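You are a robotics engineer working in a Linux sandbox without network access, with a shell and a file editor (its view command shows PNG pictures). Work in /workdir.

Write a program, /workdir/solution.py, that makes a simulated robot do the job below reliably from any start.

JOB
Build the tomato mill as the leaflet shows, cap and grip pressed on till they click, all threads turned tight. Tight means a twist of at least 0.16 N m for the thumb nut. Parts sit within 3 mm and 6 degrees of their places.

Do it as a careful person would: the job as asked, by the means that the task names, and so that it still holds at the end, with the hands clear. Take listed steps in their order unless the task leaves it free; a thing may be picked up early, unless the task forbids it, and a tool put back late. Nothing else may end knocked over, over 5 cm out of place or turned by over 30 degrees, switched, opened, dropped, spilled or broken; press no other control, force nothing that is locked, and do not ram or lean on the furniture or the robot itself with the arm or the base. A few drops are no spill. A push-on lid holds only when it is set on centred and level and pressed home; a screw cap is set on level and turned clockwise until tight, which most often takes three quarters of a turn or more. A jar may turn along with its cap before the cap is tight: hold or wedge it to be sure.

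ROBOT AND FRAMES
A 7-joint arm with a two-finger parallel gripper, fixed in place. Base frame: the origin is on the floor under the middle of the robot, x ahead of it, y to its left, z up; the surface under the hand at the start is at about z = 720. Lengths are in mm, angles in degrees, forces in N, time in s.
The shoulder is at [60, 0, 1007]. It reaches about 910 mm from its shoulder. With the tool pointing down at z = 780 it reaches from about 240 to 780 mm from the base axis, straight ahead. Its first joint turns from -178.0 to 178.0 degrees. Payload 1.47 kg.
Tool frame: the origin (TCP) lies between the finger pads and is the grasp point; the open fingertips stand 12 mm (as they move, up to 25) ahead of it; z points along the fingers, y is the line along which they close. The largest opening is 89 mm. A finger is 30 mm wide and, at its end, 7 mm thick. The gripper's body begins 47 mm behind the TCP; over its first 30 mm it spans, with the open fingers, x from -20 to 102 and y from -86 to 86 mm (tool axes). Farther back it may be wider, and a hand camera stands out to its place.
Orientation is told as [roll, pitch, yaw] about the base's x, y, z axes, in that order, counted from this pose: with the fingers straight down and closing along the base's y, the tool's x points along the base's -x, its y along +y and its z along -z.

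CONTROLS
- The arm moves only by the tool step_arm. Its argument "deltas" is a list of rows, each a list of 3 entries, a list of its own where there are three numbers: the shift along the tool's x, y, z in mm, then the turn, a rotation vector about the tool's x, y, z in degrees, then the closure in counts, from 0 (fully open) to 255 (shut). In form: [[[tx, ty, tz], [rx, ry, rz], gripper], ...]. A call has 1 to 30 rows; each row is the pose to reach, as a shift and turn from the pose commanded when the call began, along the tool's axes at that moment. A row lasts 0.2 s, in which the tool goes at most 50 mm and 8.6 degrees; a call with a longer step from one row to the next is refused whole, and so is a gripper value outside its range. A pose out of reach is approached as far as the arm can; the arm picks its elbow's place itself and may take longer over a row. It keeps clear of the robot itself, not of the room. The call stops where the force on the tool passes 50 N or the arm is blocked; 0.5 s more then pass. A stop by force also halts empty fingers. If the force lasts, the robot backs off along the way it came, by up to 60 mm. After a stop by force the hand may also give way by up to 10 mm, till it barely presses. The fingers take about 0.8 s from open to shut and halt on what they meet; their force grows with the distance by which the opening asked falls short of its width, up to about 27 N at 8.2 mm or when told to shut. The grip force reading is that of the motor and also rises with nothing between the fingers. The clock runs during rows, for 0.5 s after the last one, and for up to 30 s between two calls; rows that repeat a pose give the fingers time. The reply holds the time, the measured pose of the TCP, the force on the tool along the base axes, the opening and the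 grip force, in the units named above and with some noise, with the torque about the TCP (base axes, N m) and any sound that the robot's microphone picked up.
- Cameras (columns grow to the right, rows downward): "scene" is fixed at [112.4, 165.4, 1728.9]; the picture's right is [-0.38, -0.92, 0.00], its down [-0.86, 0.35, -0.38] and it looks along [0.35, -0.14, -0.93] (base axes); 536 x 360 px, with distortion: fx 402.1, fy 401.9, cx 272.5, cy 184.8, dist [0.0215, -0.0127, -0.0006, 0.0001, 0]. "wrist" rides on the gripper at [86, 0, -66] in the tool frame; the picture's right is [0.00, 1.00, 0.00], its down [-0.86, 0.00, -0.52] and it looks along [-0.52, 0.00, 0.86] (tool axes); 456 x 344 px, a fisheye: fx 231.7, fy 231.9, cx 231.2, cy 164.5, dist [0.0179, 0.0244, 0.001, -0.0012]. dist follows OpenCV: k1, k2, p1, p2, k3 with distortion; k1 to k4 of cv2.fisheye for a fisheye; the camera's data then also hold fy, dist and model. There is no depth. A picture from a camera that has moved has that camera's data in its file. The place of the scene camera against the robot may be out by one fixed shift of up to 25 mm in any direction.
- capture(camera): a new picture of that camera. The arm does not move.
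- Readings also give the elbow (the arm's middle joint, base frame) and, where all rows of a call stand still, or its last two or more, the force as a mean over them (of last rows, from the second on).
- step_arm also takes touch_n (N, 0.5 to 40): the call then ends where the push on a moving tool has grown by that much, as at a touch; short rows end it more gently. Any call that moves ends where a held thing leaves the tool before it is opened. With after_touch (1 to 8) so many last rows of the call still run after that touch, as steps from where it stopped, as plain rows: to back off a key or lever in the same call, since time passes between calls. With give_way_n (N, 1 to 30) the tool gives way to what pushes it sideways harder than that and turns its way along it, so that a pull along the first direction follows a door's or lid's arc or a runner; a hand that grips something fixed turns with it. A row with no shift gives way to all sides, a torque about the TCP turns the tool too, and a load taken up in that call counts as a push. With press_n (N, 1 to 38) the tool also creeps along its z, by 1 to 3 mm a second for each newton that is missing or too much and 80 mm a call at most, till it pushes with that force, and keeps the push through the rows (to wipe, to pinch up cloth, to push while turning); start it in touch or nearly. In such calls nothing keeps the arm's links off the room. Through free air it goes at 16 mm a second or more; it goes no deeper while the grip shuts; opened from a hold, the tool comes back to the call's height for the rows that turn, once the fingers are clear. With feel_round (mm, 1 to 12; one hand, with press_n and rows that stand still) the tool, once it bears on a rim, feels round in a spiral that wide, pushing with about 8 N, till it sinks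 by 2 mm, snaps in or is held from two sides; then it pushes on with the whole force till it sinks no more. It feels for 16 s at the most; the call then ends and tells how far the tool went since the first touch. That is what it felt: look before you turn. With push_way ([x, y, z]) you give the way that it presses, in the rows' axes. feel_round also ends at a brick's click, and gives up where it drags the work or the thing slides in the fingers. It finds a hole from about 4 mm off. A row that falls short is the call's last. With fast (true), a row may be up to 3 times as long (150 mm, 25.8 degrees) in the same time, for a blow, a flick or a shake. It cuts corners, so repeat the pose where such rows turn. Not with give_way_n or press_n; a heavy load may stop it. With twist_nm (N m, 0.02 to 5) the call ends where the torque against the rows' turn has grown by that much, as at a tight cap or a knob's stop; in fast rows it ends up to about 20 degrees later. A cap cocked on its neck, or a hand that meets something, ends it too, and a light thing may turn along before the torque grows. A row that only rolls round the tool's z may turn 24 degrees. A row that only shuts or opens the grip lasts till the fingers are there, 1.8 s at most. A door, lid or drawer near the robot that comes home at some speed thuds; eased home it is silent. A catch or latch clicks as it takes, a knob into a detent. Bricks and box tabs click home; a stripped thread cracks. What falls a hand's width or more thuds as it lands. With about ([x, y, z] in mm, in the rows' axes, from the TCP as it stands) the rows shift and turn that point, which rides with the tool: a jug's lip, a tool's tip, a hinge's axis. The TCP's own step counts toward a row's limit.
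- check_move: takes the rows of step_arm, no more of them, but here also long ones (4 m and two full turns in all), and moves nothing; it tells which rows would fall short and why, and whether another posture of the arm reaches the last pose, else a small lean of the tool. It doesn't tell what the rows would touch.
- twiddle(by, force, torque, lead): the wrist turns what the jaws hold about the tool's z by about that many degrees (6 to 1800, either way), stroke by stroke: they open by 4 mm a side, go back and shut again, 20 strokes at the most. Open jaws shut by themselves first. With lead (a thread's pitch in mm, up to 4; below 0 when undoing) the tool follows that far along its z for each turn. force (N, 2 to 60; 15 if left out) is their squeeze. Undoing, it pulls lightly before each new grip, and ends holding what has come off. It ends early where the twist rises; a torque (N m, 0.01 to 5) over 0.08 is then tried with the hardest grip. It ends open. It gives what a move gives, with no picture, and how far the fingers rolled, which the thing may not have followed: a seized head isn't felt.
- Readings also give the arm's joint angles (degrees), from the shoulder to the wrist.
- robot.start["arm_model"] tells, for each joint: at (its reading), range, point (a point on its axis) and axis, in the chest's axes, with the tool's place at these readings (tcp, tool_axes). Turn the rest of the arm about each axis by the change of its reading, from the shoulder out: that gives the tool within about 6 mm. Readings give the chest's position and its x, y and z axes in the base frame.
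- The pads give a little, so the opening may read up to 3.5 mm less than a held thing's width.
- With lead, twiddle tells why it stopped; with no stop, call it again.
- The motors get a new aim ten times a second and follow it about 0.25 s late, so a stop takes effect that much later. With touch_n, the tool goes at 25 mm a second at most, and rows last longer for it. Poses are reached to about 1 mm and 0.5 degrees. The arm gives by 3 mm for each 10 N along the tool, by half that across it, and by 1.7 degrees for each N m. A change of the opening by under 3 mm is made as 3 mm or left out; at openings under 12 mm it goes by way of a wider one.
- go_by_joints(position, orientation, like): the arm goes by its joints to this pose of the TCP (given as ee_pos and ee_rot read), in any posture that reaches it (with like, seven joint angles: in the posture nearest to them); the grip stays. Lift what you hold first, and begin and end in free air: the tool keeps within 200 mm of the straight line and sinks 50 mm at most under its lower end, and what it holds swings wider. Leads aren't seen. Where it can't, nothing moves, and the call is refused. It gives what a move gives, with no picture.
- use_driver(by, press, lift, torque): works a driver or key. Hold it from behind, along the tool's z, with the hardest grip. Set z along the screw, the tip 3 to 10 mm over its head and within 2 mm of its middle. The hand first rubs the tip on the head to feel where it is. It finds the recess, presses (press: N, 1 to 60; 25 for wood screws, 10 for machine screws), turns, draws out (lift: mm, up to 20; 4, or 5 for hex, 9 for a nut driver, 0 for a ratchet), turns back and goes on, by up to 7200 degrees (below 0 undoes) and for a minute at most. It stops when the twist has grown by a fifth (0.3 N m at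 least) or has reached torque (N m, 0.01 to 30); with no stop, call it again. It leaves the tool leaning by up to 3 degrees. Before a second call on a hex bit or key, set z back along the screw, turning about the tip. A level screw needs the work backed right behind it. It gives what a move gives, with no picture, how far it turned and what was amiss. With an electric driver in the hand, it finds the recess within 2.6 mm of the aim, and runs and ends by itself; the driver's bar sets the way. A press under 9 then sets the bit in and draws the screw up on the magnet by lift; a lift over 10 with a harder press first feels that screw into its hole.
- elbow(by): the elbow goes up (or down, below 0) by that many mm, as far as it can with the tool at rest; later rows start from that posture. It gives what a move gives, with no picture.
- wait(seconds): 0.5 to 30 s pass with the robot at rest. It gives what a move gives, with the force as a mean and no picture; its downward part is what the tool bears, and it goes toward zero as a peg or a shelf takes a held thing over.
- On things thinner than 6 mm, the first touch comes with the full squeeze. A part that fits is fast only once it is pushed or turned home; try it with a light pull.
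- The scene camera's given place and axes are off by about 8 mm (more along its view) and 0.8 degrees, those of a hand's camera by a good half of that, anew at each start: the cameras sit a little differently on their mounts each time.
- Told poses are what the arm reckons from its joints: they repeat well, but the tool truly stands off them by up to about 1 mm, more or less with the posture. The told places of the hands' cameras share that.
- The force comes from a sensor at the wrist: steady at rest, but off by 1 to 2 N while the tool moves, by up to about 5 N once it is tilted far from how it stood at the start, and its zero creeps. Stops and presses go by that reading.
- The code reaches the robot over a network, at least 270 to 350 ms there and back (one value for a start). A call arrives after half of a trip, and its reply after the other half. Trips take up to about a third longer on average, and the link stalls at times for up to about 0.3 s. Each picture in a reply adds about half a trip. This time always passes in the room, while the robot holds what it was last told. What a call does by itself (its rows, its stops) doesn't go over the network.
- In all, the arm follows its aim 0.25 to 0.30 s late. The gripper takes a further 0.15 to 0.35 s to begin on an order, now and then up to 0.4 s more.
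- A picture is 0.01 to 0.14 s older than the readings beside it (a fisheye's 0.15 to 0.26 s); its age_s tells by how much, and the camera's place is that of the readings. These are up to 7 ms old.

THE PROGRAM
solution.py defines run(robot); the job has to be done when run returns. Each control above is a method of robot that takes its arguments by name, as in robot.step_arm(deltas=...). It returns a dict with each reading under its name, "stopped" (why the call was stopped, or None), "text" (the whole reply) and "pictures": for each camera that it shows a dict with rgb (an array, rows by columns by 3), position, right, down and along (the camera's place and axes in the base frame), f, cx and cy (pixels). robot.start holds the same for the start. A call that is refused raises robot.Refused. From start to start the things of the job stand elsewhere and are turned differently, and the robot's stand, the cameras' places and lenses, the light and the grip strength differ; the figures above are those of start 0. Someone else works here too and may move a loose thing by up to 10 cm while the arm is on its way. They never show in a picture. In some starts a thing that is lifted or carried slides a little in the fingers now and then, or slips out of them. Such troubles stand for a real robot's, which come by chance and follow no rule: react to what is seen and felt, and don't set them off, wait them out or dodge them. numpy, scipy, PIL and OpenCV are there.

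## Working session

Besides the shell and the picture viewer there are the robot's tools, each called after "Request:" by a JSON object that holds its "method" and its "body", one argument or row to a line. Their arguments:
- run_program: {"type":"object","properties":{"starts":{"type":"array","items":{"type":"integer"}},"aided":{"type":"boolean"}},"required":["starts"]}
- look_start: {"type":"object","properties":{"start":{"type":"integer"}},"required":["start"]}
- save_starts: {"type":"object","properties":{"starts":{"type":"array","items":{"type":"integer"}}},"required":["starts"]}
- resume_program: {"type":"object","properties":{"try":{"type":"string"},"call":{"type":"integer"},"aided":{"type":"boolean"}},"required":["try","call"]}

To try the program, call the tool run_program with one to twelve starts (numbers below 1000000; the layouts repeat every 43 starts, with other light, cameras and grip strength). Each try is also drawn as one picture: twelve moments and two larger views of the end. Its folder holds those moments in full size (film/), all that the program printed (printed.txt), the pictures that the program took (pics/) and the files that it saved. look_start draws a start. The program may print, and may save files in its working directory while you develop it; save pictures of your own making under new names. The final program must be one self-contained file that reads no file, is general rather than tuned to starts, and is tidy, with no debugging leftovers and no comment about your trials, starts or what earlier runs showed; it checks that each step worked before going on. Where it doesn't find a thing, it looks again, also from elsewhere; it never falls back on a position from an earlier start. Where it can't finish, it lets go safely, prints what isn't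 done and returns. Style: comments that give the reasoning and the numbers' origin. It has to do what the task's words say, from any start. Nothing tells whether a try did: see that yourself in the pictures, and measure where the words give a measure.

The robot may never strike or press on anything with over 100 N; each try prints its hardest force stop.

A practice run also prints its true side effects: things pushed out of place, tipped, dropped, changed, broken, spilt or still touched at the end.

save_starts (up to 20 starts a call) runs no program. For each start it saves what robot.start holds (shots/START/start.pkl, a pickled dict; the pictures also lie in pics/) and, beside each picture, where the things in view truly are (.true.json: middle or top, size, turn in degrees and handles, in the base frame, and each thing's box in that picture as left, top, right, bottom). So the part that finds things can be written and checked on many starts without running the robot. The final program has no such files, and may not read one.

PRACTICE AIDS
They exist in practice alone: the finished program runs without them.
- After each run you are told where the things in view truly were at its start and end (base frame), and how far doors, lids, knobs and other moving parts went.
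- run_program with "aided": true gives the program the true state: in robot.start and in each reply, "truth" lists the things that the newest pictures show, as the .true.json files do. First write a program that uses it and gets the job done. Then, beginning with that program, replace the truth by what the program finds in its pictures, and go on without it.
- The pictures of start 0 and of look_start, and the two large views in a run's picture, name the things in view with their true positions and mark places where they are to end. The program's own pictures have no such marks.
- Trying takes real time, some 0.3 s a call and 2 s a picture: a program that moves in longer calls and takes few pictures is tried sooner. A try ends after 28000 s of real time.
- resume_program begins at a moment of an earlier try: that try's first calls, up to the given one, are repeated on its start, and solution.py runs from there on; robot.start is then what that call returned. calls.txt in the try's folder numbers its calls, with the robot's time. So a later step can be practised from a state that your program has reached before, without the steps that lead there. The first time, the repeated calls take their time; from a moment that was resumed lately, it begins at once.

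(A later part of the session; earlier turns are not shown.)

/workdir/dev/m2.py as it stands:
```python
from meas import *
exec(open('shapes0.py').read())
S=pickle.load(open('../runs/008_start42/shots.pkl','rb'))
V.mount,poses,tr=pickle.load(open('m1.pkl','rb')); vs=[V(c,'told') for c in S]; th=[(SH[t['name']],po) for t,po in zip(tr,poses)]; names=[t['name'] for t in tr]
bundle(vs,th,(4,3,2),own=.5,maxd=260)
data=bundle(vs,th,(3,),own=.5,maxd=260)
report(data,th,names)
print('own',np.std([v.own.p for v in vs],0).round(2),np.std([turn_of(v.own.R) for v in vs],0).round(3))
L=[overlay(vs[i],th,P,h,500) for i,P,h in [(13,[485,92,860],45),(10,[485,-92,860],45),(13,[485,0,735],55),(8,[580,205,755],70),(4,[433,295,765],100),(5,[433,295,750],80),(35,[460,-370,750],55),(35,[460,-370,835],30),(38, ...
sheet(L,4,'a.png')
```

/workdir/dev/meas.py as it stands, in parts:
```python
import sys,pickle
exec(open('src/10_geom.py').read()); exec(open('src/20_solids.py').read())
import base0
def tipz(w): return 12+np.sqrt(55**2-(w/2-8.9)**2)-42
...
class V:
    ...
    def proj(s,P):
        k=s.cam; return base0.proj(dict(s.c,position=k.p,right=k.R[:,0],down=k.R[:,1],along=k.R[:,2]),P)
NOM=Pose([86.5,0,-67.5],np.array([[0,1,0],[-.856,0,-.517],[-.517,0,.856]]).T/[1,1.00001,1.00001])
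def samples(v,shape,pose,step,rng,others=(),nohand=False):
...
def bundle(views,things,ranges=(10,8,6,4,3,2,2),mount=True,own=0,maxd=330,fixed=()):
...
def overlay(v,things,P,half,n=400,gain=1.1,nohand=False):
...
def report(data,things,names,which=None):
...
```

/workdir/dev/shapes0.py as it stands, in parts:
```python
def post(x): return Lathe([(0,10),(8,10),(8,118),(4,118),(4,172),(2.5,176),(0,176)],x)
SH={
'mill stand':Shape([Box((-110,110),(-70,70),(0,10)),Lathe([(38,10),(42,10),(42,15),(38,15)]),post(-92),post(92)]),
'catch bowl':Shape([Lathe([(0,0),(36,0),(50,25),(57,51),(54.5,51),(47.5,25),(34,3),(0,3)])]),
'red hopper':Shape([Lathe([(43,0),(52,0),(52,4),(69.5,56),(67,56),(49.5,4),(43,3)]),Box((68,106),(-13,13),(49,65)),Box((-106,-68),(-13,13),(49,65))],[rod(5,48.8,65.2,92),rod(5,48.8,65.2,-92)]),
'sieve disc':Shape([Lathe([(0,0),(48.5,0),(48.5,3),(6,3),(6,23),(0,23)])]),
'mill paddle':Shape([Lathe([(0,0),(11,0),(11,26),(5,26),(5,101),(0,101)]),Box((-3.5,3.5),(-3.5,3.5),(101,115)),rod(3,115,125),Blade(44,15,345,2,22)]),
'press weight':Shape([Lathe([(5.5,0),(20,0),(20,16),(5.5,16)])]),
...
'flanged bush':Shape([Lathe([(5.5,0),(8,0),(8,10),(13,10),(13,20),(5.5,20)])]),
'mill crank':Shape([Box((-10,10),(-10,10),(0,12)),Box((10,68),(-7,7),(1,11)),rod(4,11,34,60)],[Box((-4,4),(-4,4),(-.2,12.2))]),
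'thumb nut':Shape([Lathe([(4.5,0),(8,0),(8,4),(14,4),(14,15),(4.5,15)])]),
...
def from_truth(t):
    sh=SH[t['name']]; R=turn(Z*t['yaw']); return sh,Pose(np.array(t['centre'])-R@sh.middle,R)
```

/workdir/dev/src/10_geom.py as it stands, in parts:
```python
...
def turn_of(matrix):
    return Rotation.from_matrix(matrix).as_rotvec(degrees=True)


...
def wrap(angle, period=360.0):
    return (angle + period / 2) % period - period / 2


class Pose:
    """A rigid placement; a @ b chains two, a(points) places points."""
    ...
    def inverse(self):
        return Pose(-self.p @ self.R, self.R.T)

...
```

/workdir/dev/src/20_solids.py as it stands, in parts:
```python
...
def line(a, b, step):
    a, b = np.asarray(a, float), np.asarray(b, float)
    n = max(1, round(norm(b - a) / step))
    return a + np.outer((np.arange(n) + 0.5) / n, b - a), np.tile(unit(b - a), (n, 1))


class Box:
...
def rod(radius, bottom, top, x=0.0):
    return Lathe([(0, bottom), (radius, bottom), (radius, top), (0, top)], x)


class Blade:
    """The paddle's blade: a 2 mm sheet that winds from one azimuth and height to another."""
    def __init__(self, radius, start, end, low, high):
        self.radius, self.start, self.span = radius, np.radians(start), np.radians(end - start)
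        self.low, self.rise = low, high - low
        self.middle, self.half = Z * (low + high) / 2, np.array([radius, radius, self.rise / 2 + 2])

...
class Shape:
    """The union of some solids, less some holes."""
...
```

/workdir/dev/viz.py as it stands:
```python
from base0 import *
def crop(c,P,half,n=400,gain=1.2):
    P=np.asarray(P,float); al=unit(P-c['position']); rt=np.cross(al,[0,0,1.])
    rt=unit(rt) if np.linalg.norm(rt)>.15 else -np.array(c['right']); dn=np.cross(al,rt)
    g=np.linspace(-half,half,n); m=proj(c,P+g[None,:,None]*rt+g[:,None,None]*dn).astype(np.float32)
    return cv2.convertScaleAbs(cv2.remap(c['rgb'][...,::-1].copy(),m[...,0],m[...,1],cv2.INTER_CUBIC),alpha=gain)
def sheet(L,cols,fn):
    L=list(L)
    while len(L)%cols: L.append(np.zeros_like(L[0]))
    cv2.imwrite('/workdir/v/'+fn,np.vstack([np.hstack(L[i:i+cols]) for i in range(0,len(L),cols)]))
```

View /workdir/v/a.png

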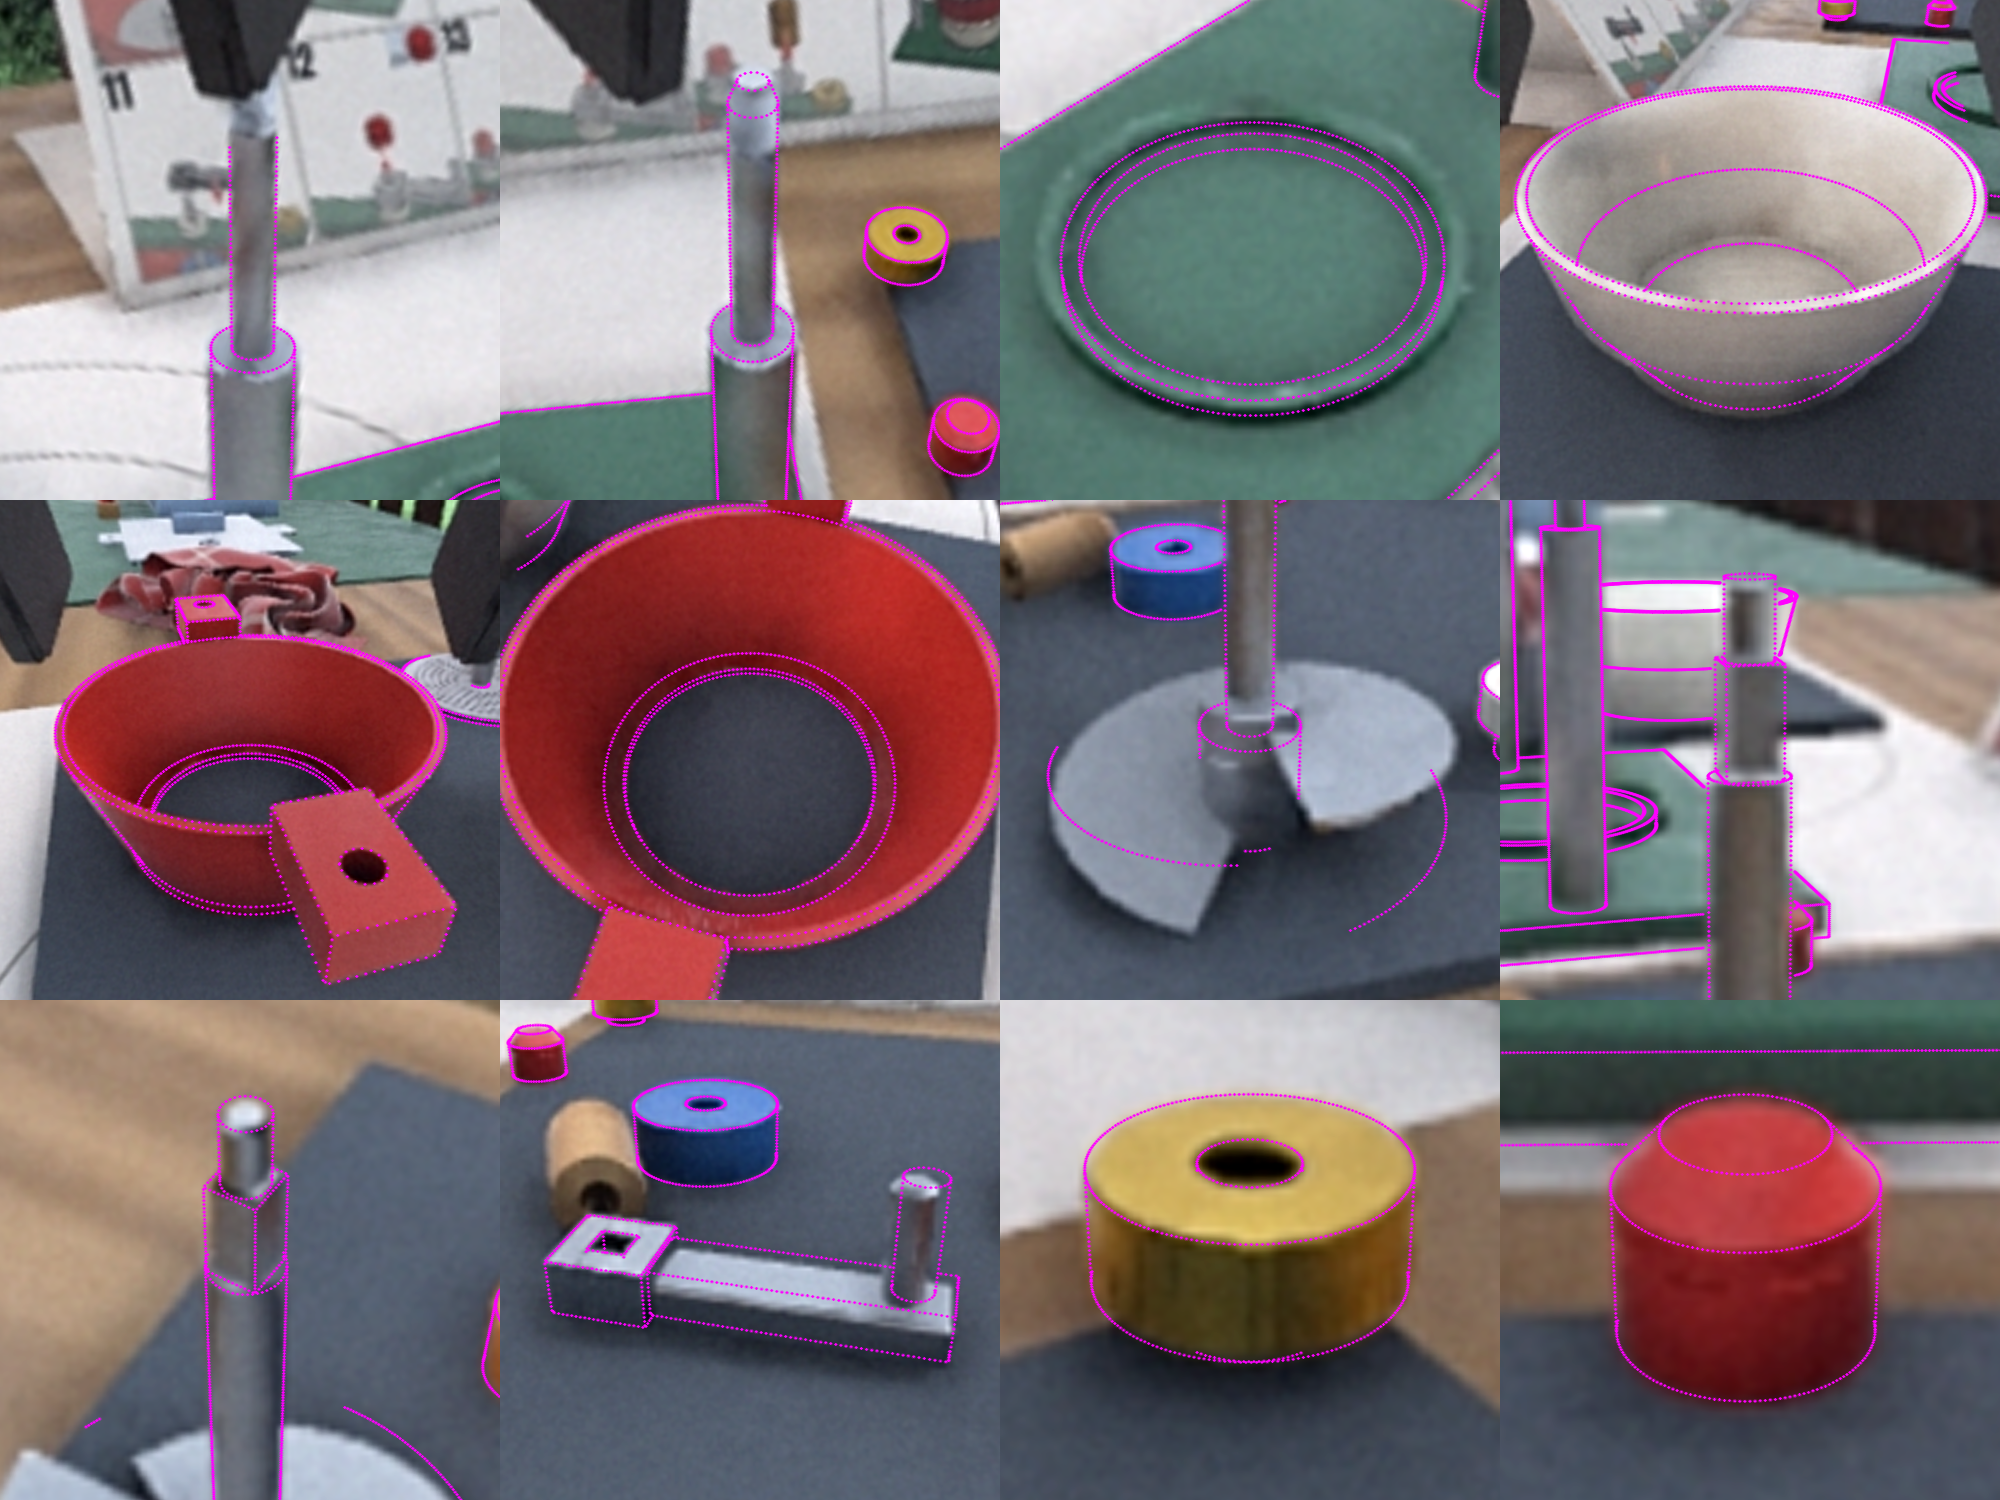

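```bash
cd /workdir/dev; python3 - <<'EOF'
import re
s=open('shapes0.py').read()
s=s.replace("(8,10),(8,118),(4,118),(4,172),(2.5,176)","(9,10),(9,117),(4,117),(4,174),(2.5,176)").replace("(38,10),(42,10),(42,15),(38,15)","(42,10),(47,10),(47,15),(42,15)")
s=s.replace("(36,0),(50,25),(57,51),(54.5,51),(47.5,25),(34,3)","(38,0),(52,25),(57,51),(54.5,51),(49.5,25),(35,3)")
s=s.replace("(43,0),(52,0),(52,4),(69.5,56),(67,56),(49.5,4),(43,3)","(43,0),(53,0),(53,3),(69.5,56),(66,56),(49.5,3),(43,3)").replace("(49,65)","(50,65)").replace("rod(5,48.8","rod(4.6,49.8")
s=s.replace("Box((10,68),(-7,7),(1,11)),rod(4,11,34,60)","Box((10,68),(-7,7),(0,9)),rod(4,9,34,60)").replace("Box((-4,4),(-4,4),(-.2","Box((-3.7,3.7),(-3.7,3.7),(-.2")
s=s.replace("Blade(44,15,345,2,22)","Blade(44,15,345,24,4)")
open('shapes0.py','w').write(s)
s=open('src/20_solids.py').read()
s=s.replace("self.rise / 2 + 2","abs(self.rise) / 2 + 2")
open('src/20_solids.py','w').write(s)
EOF
cat > m3.py <<'EOF'
exec(open('m2.py').read().split("bundle(vs")[0])
for v in vs[:14]:
    r=v.tool.inverse()@v.told; print(r.p.round(2),turn_of(NOM.R.T@r.R).round(2),(v.told.p-(v.tool@Pose([86,0,-66])).p).round(2))
bundle(vs,th,(4,3,2),own=.5,maxd=260)
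data=bundle(vs,th,(3,),own=.5,maxd=260)
report(data,th,names,['mill stand','catch bowl','red hopper','mill crank'])
po=th[names.index('mill paddle')][1]; print(po.p,po.yaw)
# unrolled view of the blade rim at r=44
L=[]
for i in (34,35,36,38):
    a=np.radians(np.linspace(-30,390,1680)); z=np.linspace(40,-10,200)
    P=np.stack(np.broadcast_arrays(44*np.cos(a)[None],44*np.sin(a)[None],z[:,None]),-1)
    m=vs[i].proj(po(P)).astype(np.float32); im=cv2.remap(S[i]['rgb'][...,::-1].copy(),m[...,0],m[...,1],cv2.INTER_CUBIC)
    for k in range(0,31,10): cv2.line(im,(0,(40-k)*4),(1680,(40-k)*4),(255,0,255),1)
    for k in range(0,361,30): cv2.line(im,((k+30)*4,0),((k+30)*4,200),(0,255,255),1)
    L.append(im)
sheet(L,1,'a.png')
EOF
python3 m3.py
```

```text
[ 86.59  -0.6  -67.78] [-0.07 -0.    0.03] [-0.3  -0.66  1.83]
[ 85.52   0.5  -66.99] [-0.05  0.01 -0.05] [-0.32 -0.55  1.03]
[ 86.02   0.33 -67.05] [-0.   -0.08  0.06] [ 0.18 -0.27  1.05]
[ 86.91   0.61 -67.4 ] [-0.06  0.03 -0.01] [ 0.05 -0.62  1.66]
[ 86.72  -0.3  -67.58] [-0.07  0.08  0.01] [-0.05 -1.36  1.13]
[ 86.01  -0.58 -67.45] [-0.01  0.03  0.05] [-0.56 -0.14  1.45]
[ 85.78  -0.68 -67.8 ] [ 0.06 -0.08  0.04] [-0.56 -0.68  1.73]
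[ 86.87   0.9  -67.54] [-0.06 -0.02 -0.  ] [-0.05 -0.9   1.76]
[ 85.15  -0.57 -67.24] [ 0.08 -0.01 -0.03] [-0.49 -0.38  1.48]
[ 87.37  -0.64 -67.45] [-0.05  0.06  0.01] [-0.53 -1.41  1.45]
[ 86.33  -0.45 -67.82] [ 0.02 -0.06 -0.01] [-0.31 -0.71  1.73]
[ 86.93   0.84 -67.48] [ 0.01 -0.03  0.03] [-0.13 -1.06  1.61]
[ 86.4    0.32 -67.63] [-0.02 -0.06  0.1 ] [ 0.11 -0.44  1.65]
[ 85.36  -0.9  -67.18] [ 0.06 -0.05  0.03] [-0.57 -0.69  1.34]
rng 2 med 0.299 mount [ 1.08  3.25 -3.02] [-0.17  0.03  0.06]
rng 3 med 0.323 mount [ 1.09  3.25 -3.04] [-0.16  0.03  0.05]
mill stand z0 720.7 box[-109.9, 109.7, -70.0, 69.8, -0.2, 9.8] (42,10)>43.3,9.4[47] (47,10)>46.8,12.4[67] (47,15)>47.3,13.1[99] (42,15)>42.8,15.4[96] side47,10-15>46.5[6] side42,15-10>42.6[5] (9,10)>8.3,11.7@-92[16] (9,117)>9.0,117.1@-92[23] (4,117)>3.6,117.7@-92[11] (4,174)>4.2,173.8@-92[8] (2.5,176)>3.1,176.5@-92[18] side9,10-117>8.8@-92[72] side4,117-174>4.0@-92[27] (9,10)>8.7,12.2@92[25] (9,117)>8.9,117.0@92[24] (4,117)>3.7,118.0@92[15] (4,174)>4.2,174.4@92[13] (2.5,176)>3.0,176.9@92[33] side9,10-117>8.9@92[103] side4,117-174>3.9@92[47]
catch bowl z0 730.5 (38,0)>39.5,1.2[47] (52,25)>51.9,24.6[52] (57,51)>57.0,51.0[322] (54.5,51)>55.2,52.1[163] (35,3)>35.3,2.8[23] side38,0-25>44.9[19] side52,25-51>54.5[39] side54.5,51-25>52.6[6]
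red hopper z0 730.5 (43,0)>42.9,1.1[100] (53,0)>53.0,1.1[56] (53,3)>53.0,2.0[19] (69.5,56)>69.6,55.9[306] (66,56)>65.8,55.9[301] (49.5,3)>49.5,3.7[44] (43,3)>42.5,3.1[97] side53,3-56>61.3[53] box[68.1, 105.9, -12.9, 13.0, 50.0, 65.6] box[-106.0, -68.2, -13.1, 13.0, 50.1, 65.7] (4.6,65.2)>4.6,65.7@92[51] (4.6,49.8)>4.9,50.1@-92[4] (4.6,65.2)>4.6,65.9@-92[39]
mill crank z0 732.1 box[-10.0, 10.1, -10.1, 10.1, -0.6, 12.3] box[9.8, 67.7, -7.6, 7.8, 0.2, 8.1] (4,9)>3.9,8.8@60[22] (4,34)>4.0,33.3@60[28] side4,9-34>4.0@60[41] box[-3.5, 3.7, -3.6, 3.5, -0.2, 12.3]
[ 459.7798262  -370.71413261  731.07206834] -72.68415349561444
```

View /workdir/v/a.png

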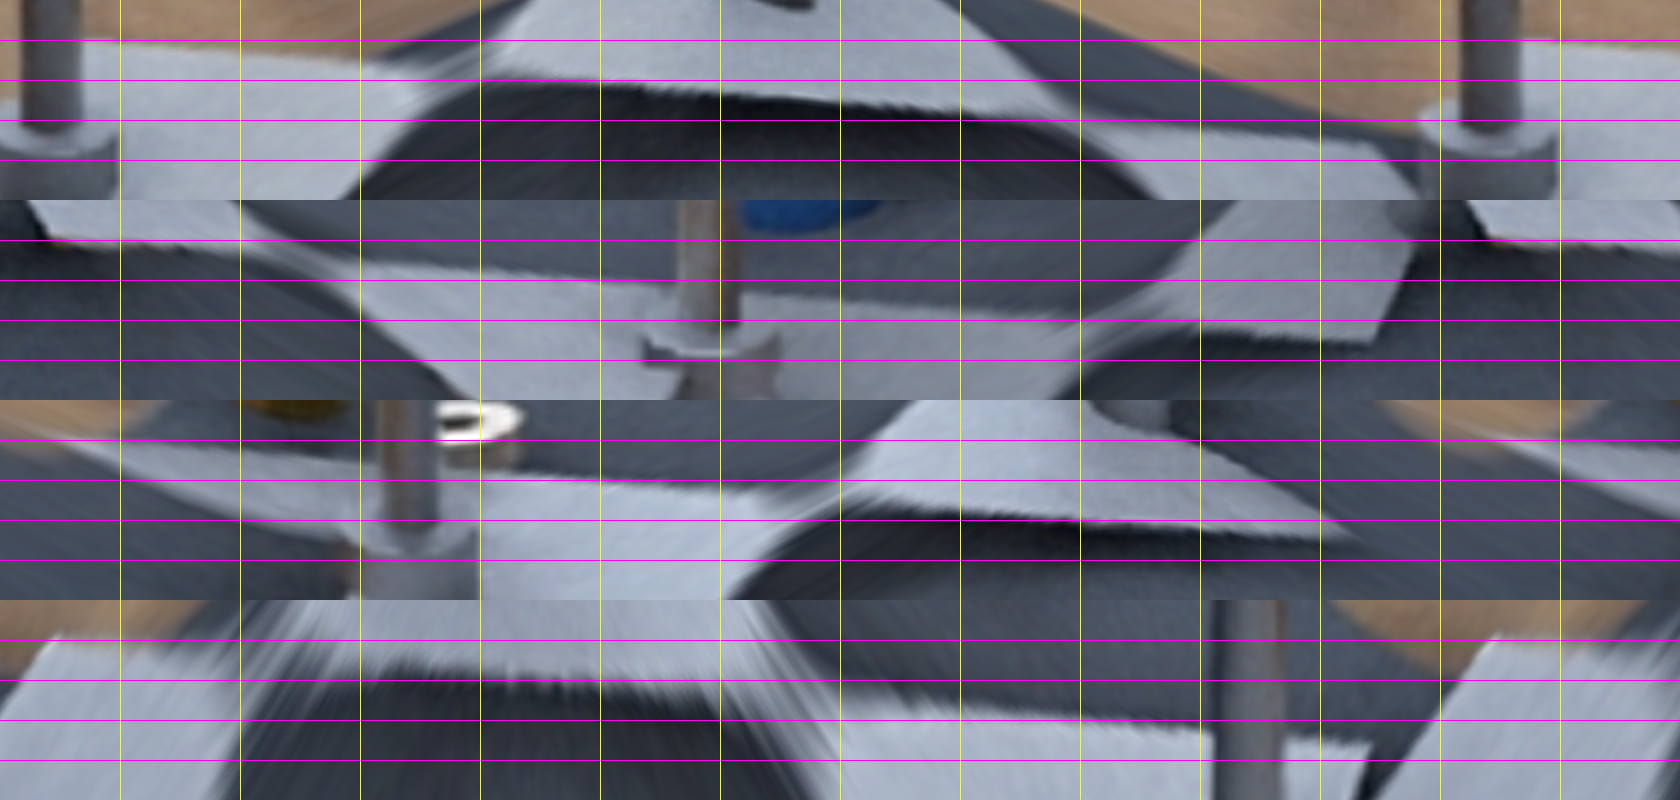

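```bash
cd /workdir/dev; python3 - <<'EOF'
s=open('shapes0.py').read()
s=s.replace("(42,10),(47,10),(47,15),(42,15)","(43,10),(47,10),(47,14.5),(43,14.5)").replace("(4,174),(2.5,176)","(4,174.5),(3,176.5)").replace("(0,176)]","(0,176.5)]")
s=s.replace("(38,0),(52,25)","(39,0),(52,25)").replace("(50,65)","(50,65.6)").replace("49.8,65.2","49.8,65.8")
s=s.replace("Box((10,68),(-7,7),(0,9)),rod(4,9,34,60)","Box((10,68),(-7.6,7.6),(0.5,8.5)),rod(4,8.5,33.6,60)")
s=s.replace("Blade(44,15,345,24,4)","Blade(44,0,330,30.5,3.5)").replace("Box((-3.5,3.5),(-3.5,3.5),(101","Box((-3.3,3.3),(-3.3,3.3),(101")
open('shapes0.py','w').write(s)
EOF
cat > m3.py <<'EOF'
from meas import *
exec(open('shapes0.py').read())
S=pickle.load(open('../runs/008_start42/shots.pkl','rb'))
for src in ('told','ee','mix'):
    V.mount,poses,tr=pickle.load(open('m1.pkl','rb')); vs=[V(c,src) for c in S]; th=[from_truth(t) for t in tr]; names=[t['name'] for t in tr]
    bundle(vs,th,(5,4,3,2),maxd=260)
    data=bundle(vs,th,(3,2,2),own=1,maxd=260)
    print(src,'own',np.std([v.own.p for v in vs],0).round(2),np.std([turn_of(v.own.R) for v in vs],0).round(3))
    print([(t['name'][:9],(po(sh.middle)-t['centre']).round(1).tolist(),round(wrap(po.yaw-t['yaw']),1)) for t,(sh,po) in zip(tr,th)])
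report(data,th,names,['mill stand','mill paddle','mill crank'])
def pads(w):
    t=tipz(w); return Shape([Box((-15,15),(s*w/2,s*(w/2+6)),(t-39,t)) for s in (-1,1)])
sh=pads(88.8); D=[]
for v in vs:
    d=samples(v,sh,v.tool,1.5,4,(),True); d['G']=d['G']@v.tool.R; D.append((0,0,d))
report(D,[(sh,Pose())],['pads'])
L=[overlay(vs[i],[(sh,vs[i].tool)],vs[i].tool([0,s*47,-7]),32,450,2.0,True) for i in (7,14) for s in (-1,1)]
sheet(L,4,'a.png')
EOF
python3 m3.py
```

```text
rng 2 med 0.313 mount [ 0.97  3.09 -2.95] [-0.19  0.05  0.05]
rng 2 med 0.265 mount [ 1.08  3.23 -3.02] [-0.16  0.03  0.05]
told own [0.13 0.13 0.17] [0.01  0.009 0.013]
[('mill stan', [-0.4, -0.5, 0.7], np.float64(0.0)), ('catch bow', [-0.1, -0.5, 1.0], np.float64(1.5)), ('red hoppe', [0.1, -0.4, 1.1], np.float64(-0.1)), ('sieve dis', [-1.0, -0.4, 1.4], np.float64(-1.3)), ('mill padd', [-0.2, -0.6, 1.6], np.float64(5.5)), ('press wei', [-0.3, -0.5, 1.0], np.float64(0.7)), ('orange sl', [-0.2, -0.7, 1.2], np.float64(0.4)), ('flanged b', [-0.3, -0.4, 0.9], np.float64(0.0)), ('mill cran', [-0.3, -0.5, 1.9], np.float64(-0.1)), ('thumb nut', [-0.2, -0.4, 1.2], np.float64(0.1)), ('thumb nut', [-0.1, -0.7, 1.3], np.float64(-0.1)), ('red cap', [-0.3, -0.5, 1.7], np.float64(-0.0))]
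rng 2 med 0.331 mount [ 0.88  2.58 -1.7 ] [-0.18  0.06  0.07]
rng 2 med 0.267 mount [ 1.    2.64 -1.74] [-0.16  0.04  0.07]
ee own [0.17 0.13 0.21] [0.008 0.009 0.013]
[('mill stan', [-0.0, 0.2, -0.6], np.float64(0.0)), ('catch bow', [0.2, 0.2, -0.4], np.float64(2.7)), ('red hoppe', [0.4, 0.4, -0.3], np.float64(-0.1)), ('sieve dis', [-0.7, 0.2, 0.0], np.float64(-0.9)), ('mill padd', [0.2, 0.1, 0.2], np.float64(5.9)), ('press wei', [0.1, 0.2, -0.3], np.float64(1.4)), ('orange sl', [0.3, 0.1, -0.2], np.float64(0.2)), ('flanged b', [0.2, 0.4, -0.4], np.float64(-0.1)), ('mill cran', [0.1, 0.2, 0.5], np.float64(-0.1)), ('thumb nut', [0.2, 0.4, -0.1], np.float64(0.1)), ('thumb nut', [0.3, 0.3, 0.1], np.float64(-0.1)), ('red cap', [0.1, 0.3, 0.4], np.float64(0.0))]
rng 2 med 0.327 mount [ 0.94  2.51 -1.69] [-0.19  0.04  0.05]
rng 2 med 0.266 mount [ 1.02  2.57 -1.71] [-0.17  0.03  0.06]
mix own [0.17 0.15 0.21] [0.009 0.009 0.013]
[('mill stan', [-0.1, 0.3, -0.8], np.float64(0.0)), ('catch bow', [0.2, 0.2, -0.5], np.float64(1.9)), ('red hoppe', [0.4, 0.4, -0.3], np.float64(-0.1)), ('sieve dis', [-0.7, 0.3, -0.1], np.float64(-1.0)), ('mill padd', [0.1, 0.1, 0.2], np.float64(6.0)), ('press wei', [0.1, 0.2, -0.4], np.float64(1.8)), ('orange sl', [0.2, 0.1, -0.2], np.float64(0.2)), ('flanged b', [0.1, 0.3, -0.5], np.float64(-0.1)), ('mill cran', [0.1, 0.2, 0.5], np.float64(-0.1)), ('thumb nut', [0.2, 0.3, -0.2], np.float64(0.1)), ('thumb nut', [0.2, 0.1, -0.1], np.float64(-0.1)), ('red cap', [0.1, 0.3, 0.2], np.float64(0.0))]
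mill stand z0 719.0 box[-109.9, 109.8, -70.0, 69.9, -0.1, 9.8] (43,10)>43.6,9.7[54] (47,10)>46.8,12.4[53] (47,14.5)>47.3,13.1[118] (43,14.5)>43.1,15.1[94] side47,10-14.5>46.6[5] side43,14.5-10>42.6[5] (9,10)>8.2,11.4@-92[15] (9,117)>9.0,117.1@-92[24] (4,117)>3.6,117.7@-92[10] (4,174.5)>3.5,175.6@-92[10] (3,176.5)>3.1,176.6@-92[18] side9,10-117>8.8@-92[72] side4,117-174.5>4.0@-92[27] (9,10)>8.7,12.2@92[25] (9,117)>8.9,116.9@92[25] (4,117)>3.8,117.9@92[16] (4,174.5)>4.0,174.6@92[13] (3,176.5)>3.0,176.8@92[33] side9,10-117>8.9@92[102] side4,117-174.5>3.9@92[47]
mill paddle z0 729.7 (11,26)>11.2,25.6[35] (5,26)>5.8,26.6[5] (5,101)>4.8,101.0[30] side11,0-26>10.9[45] side5,26-101>4.9[229] box[-3.0, 3.1, -3.3, 3.1, 100.8, 115.0] (3,115)>3.1,115.0[21] (3,125)>2.5,124.9[24] side3,115-125>2.8[15]
mill crank z0 730.7 box[-9.9, 10.1, -10.1, 10.0, -0.4, 12.4] box[9.9, 67.8, -7.8, 7.9, 0.3, 8.1] (4,8.5)>3.9,8.5@60[29] (4,33.6)>3.9,32.9@60[36] side4,8.5-33.6>4.0@60[40] box[-3.4, 3.7, -3.7, 3.5, -0.0, 12.4]
pads z0 0.0 box[-17.8, 12.4, -53.9, -45.9, -25.0, 13.6] box[-17.4, 12.7, 45.8, 53.7, -25.2, 13.4]
```

View /workdir/v/a.png

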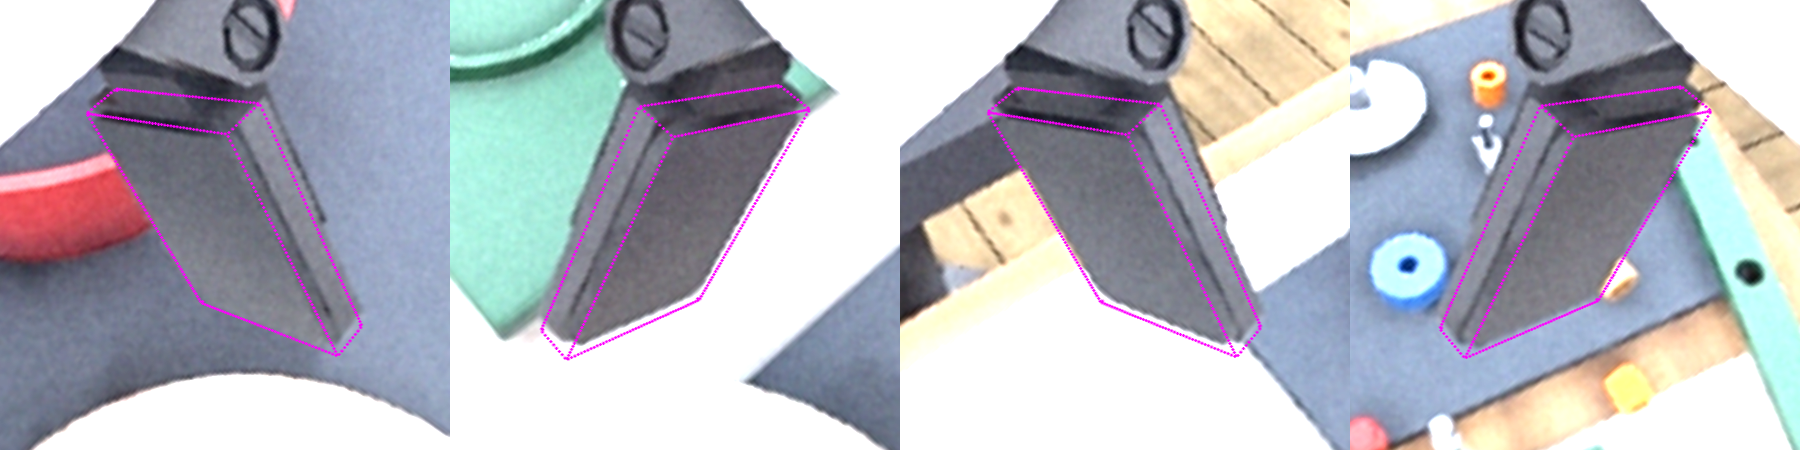

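```bash
cd /workdir/dev
python3 -c "
from viz import *
sheet([cv2.imread(f'../shots/{i}/pics/000_wrist.png') for i in (2,4,6,10,11,13,17,19,22,26,27,32,34,36,38,39)],4,'a.png')
"
```

```text
(no output)
```

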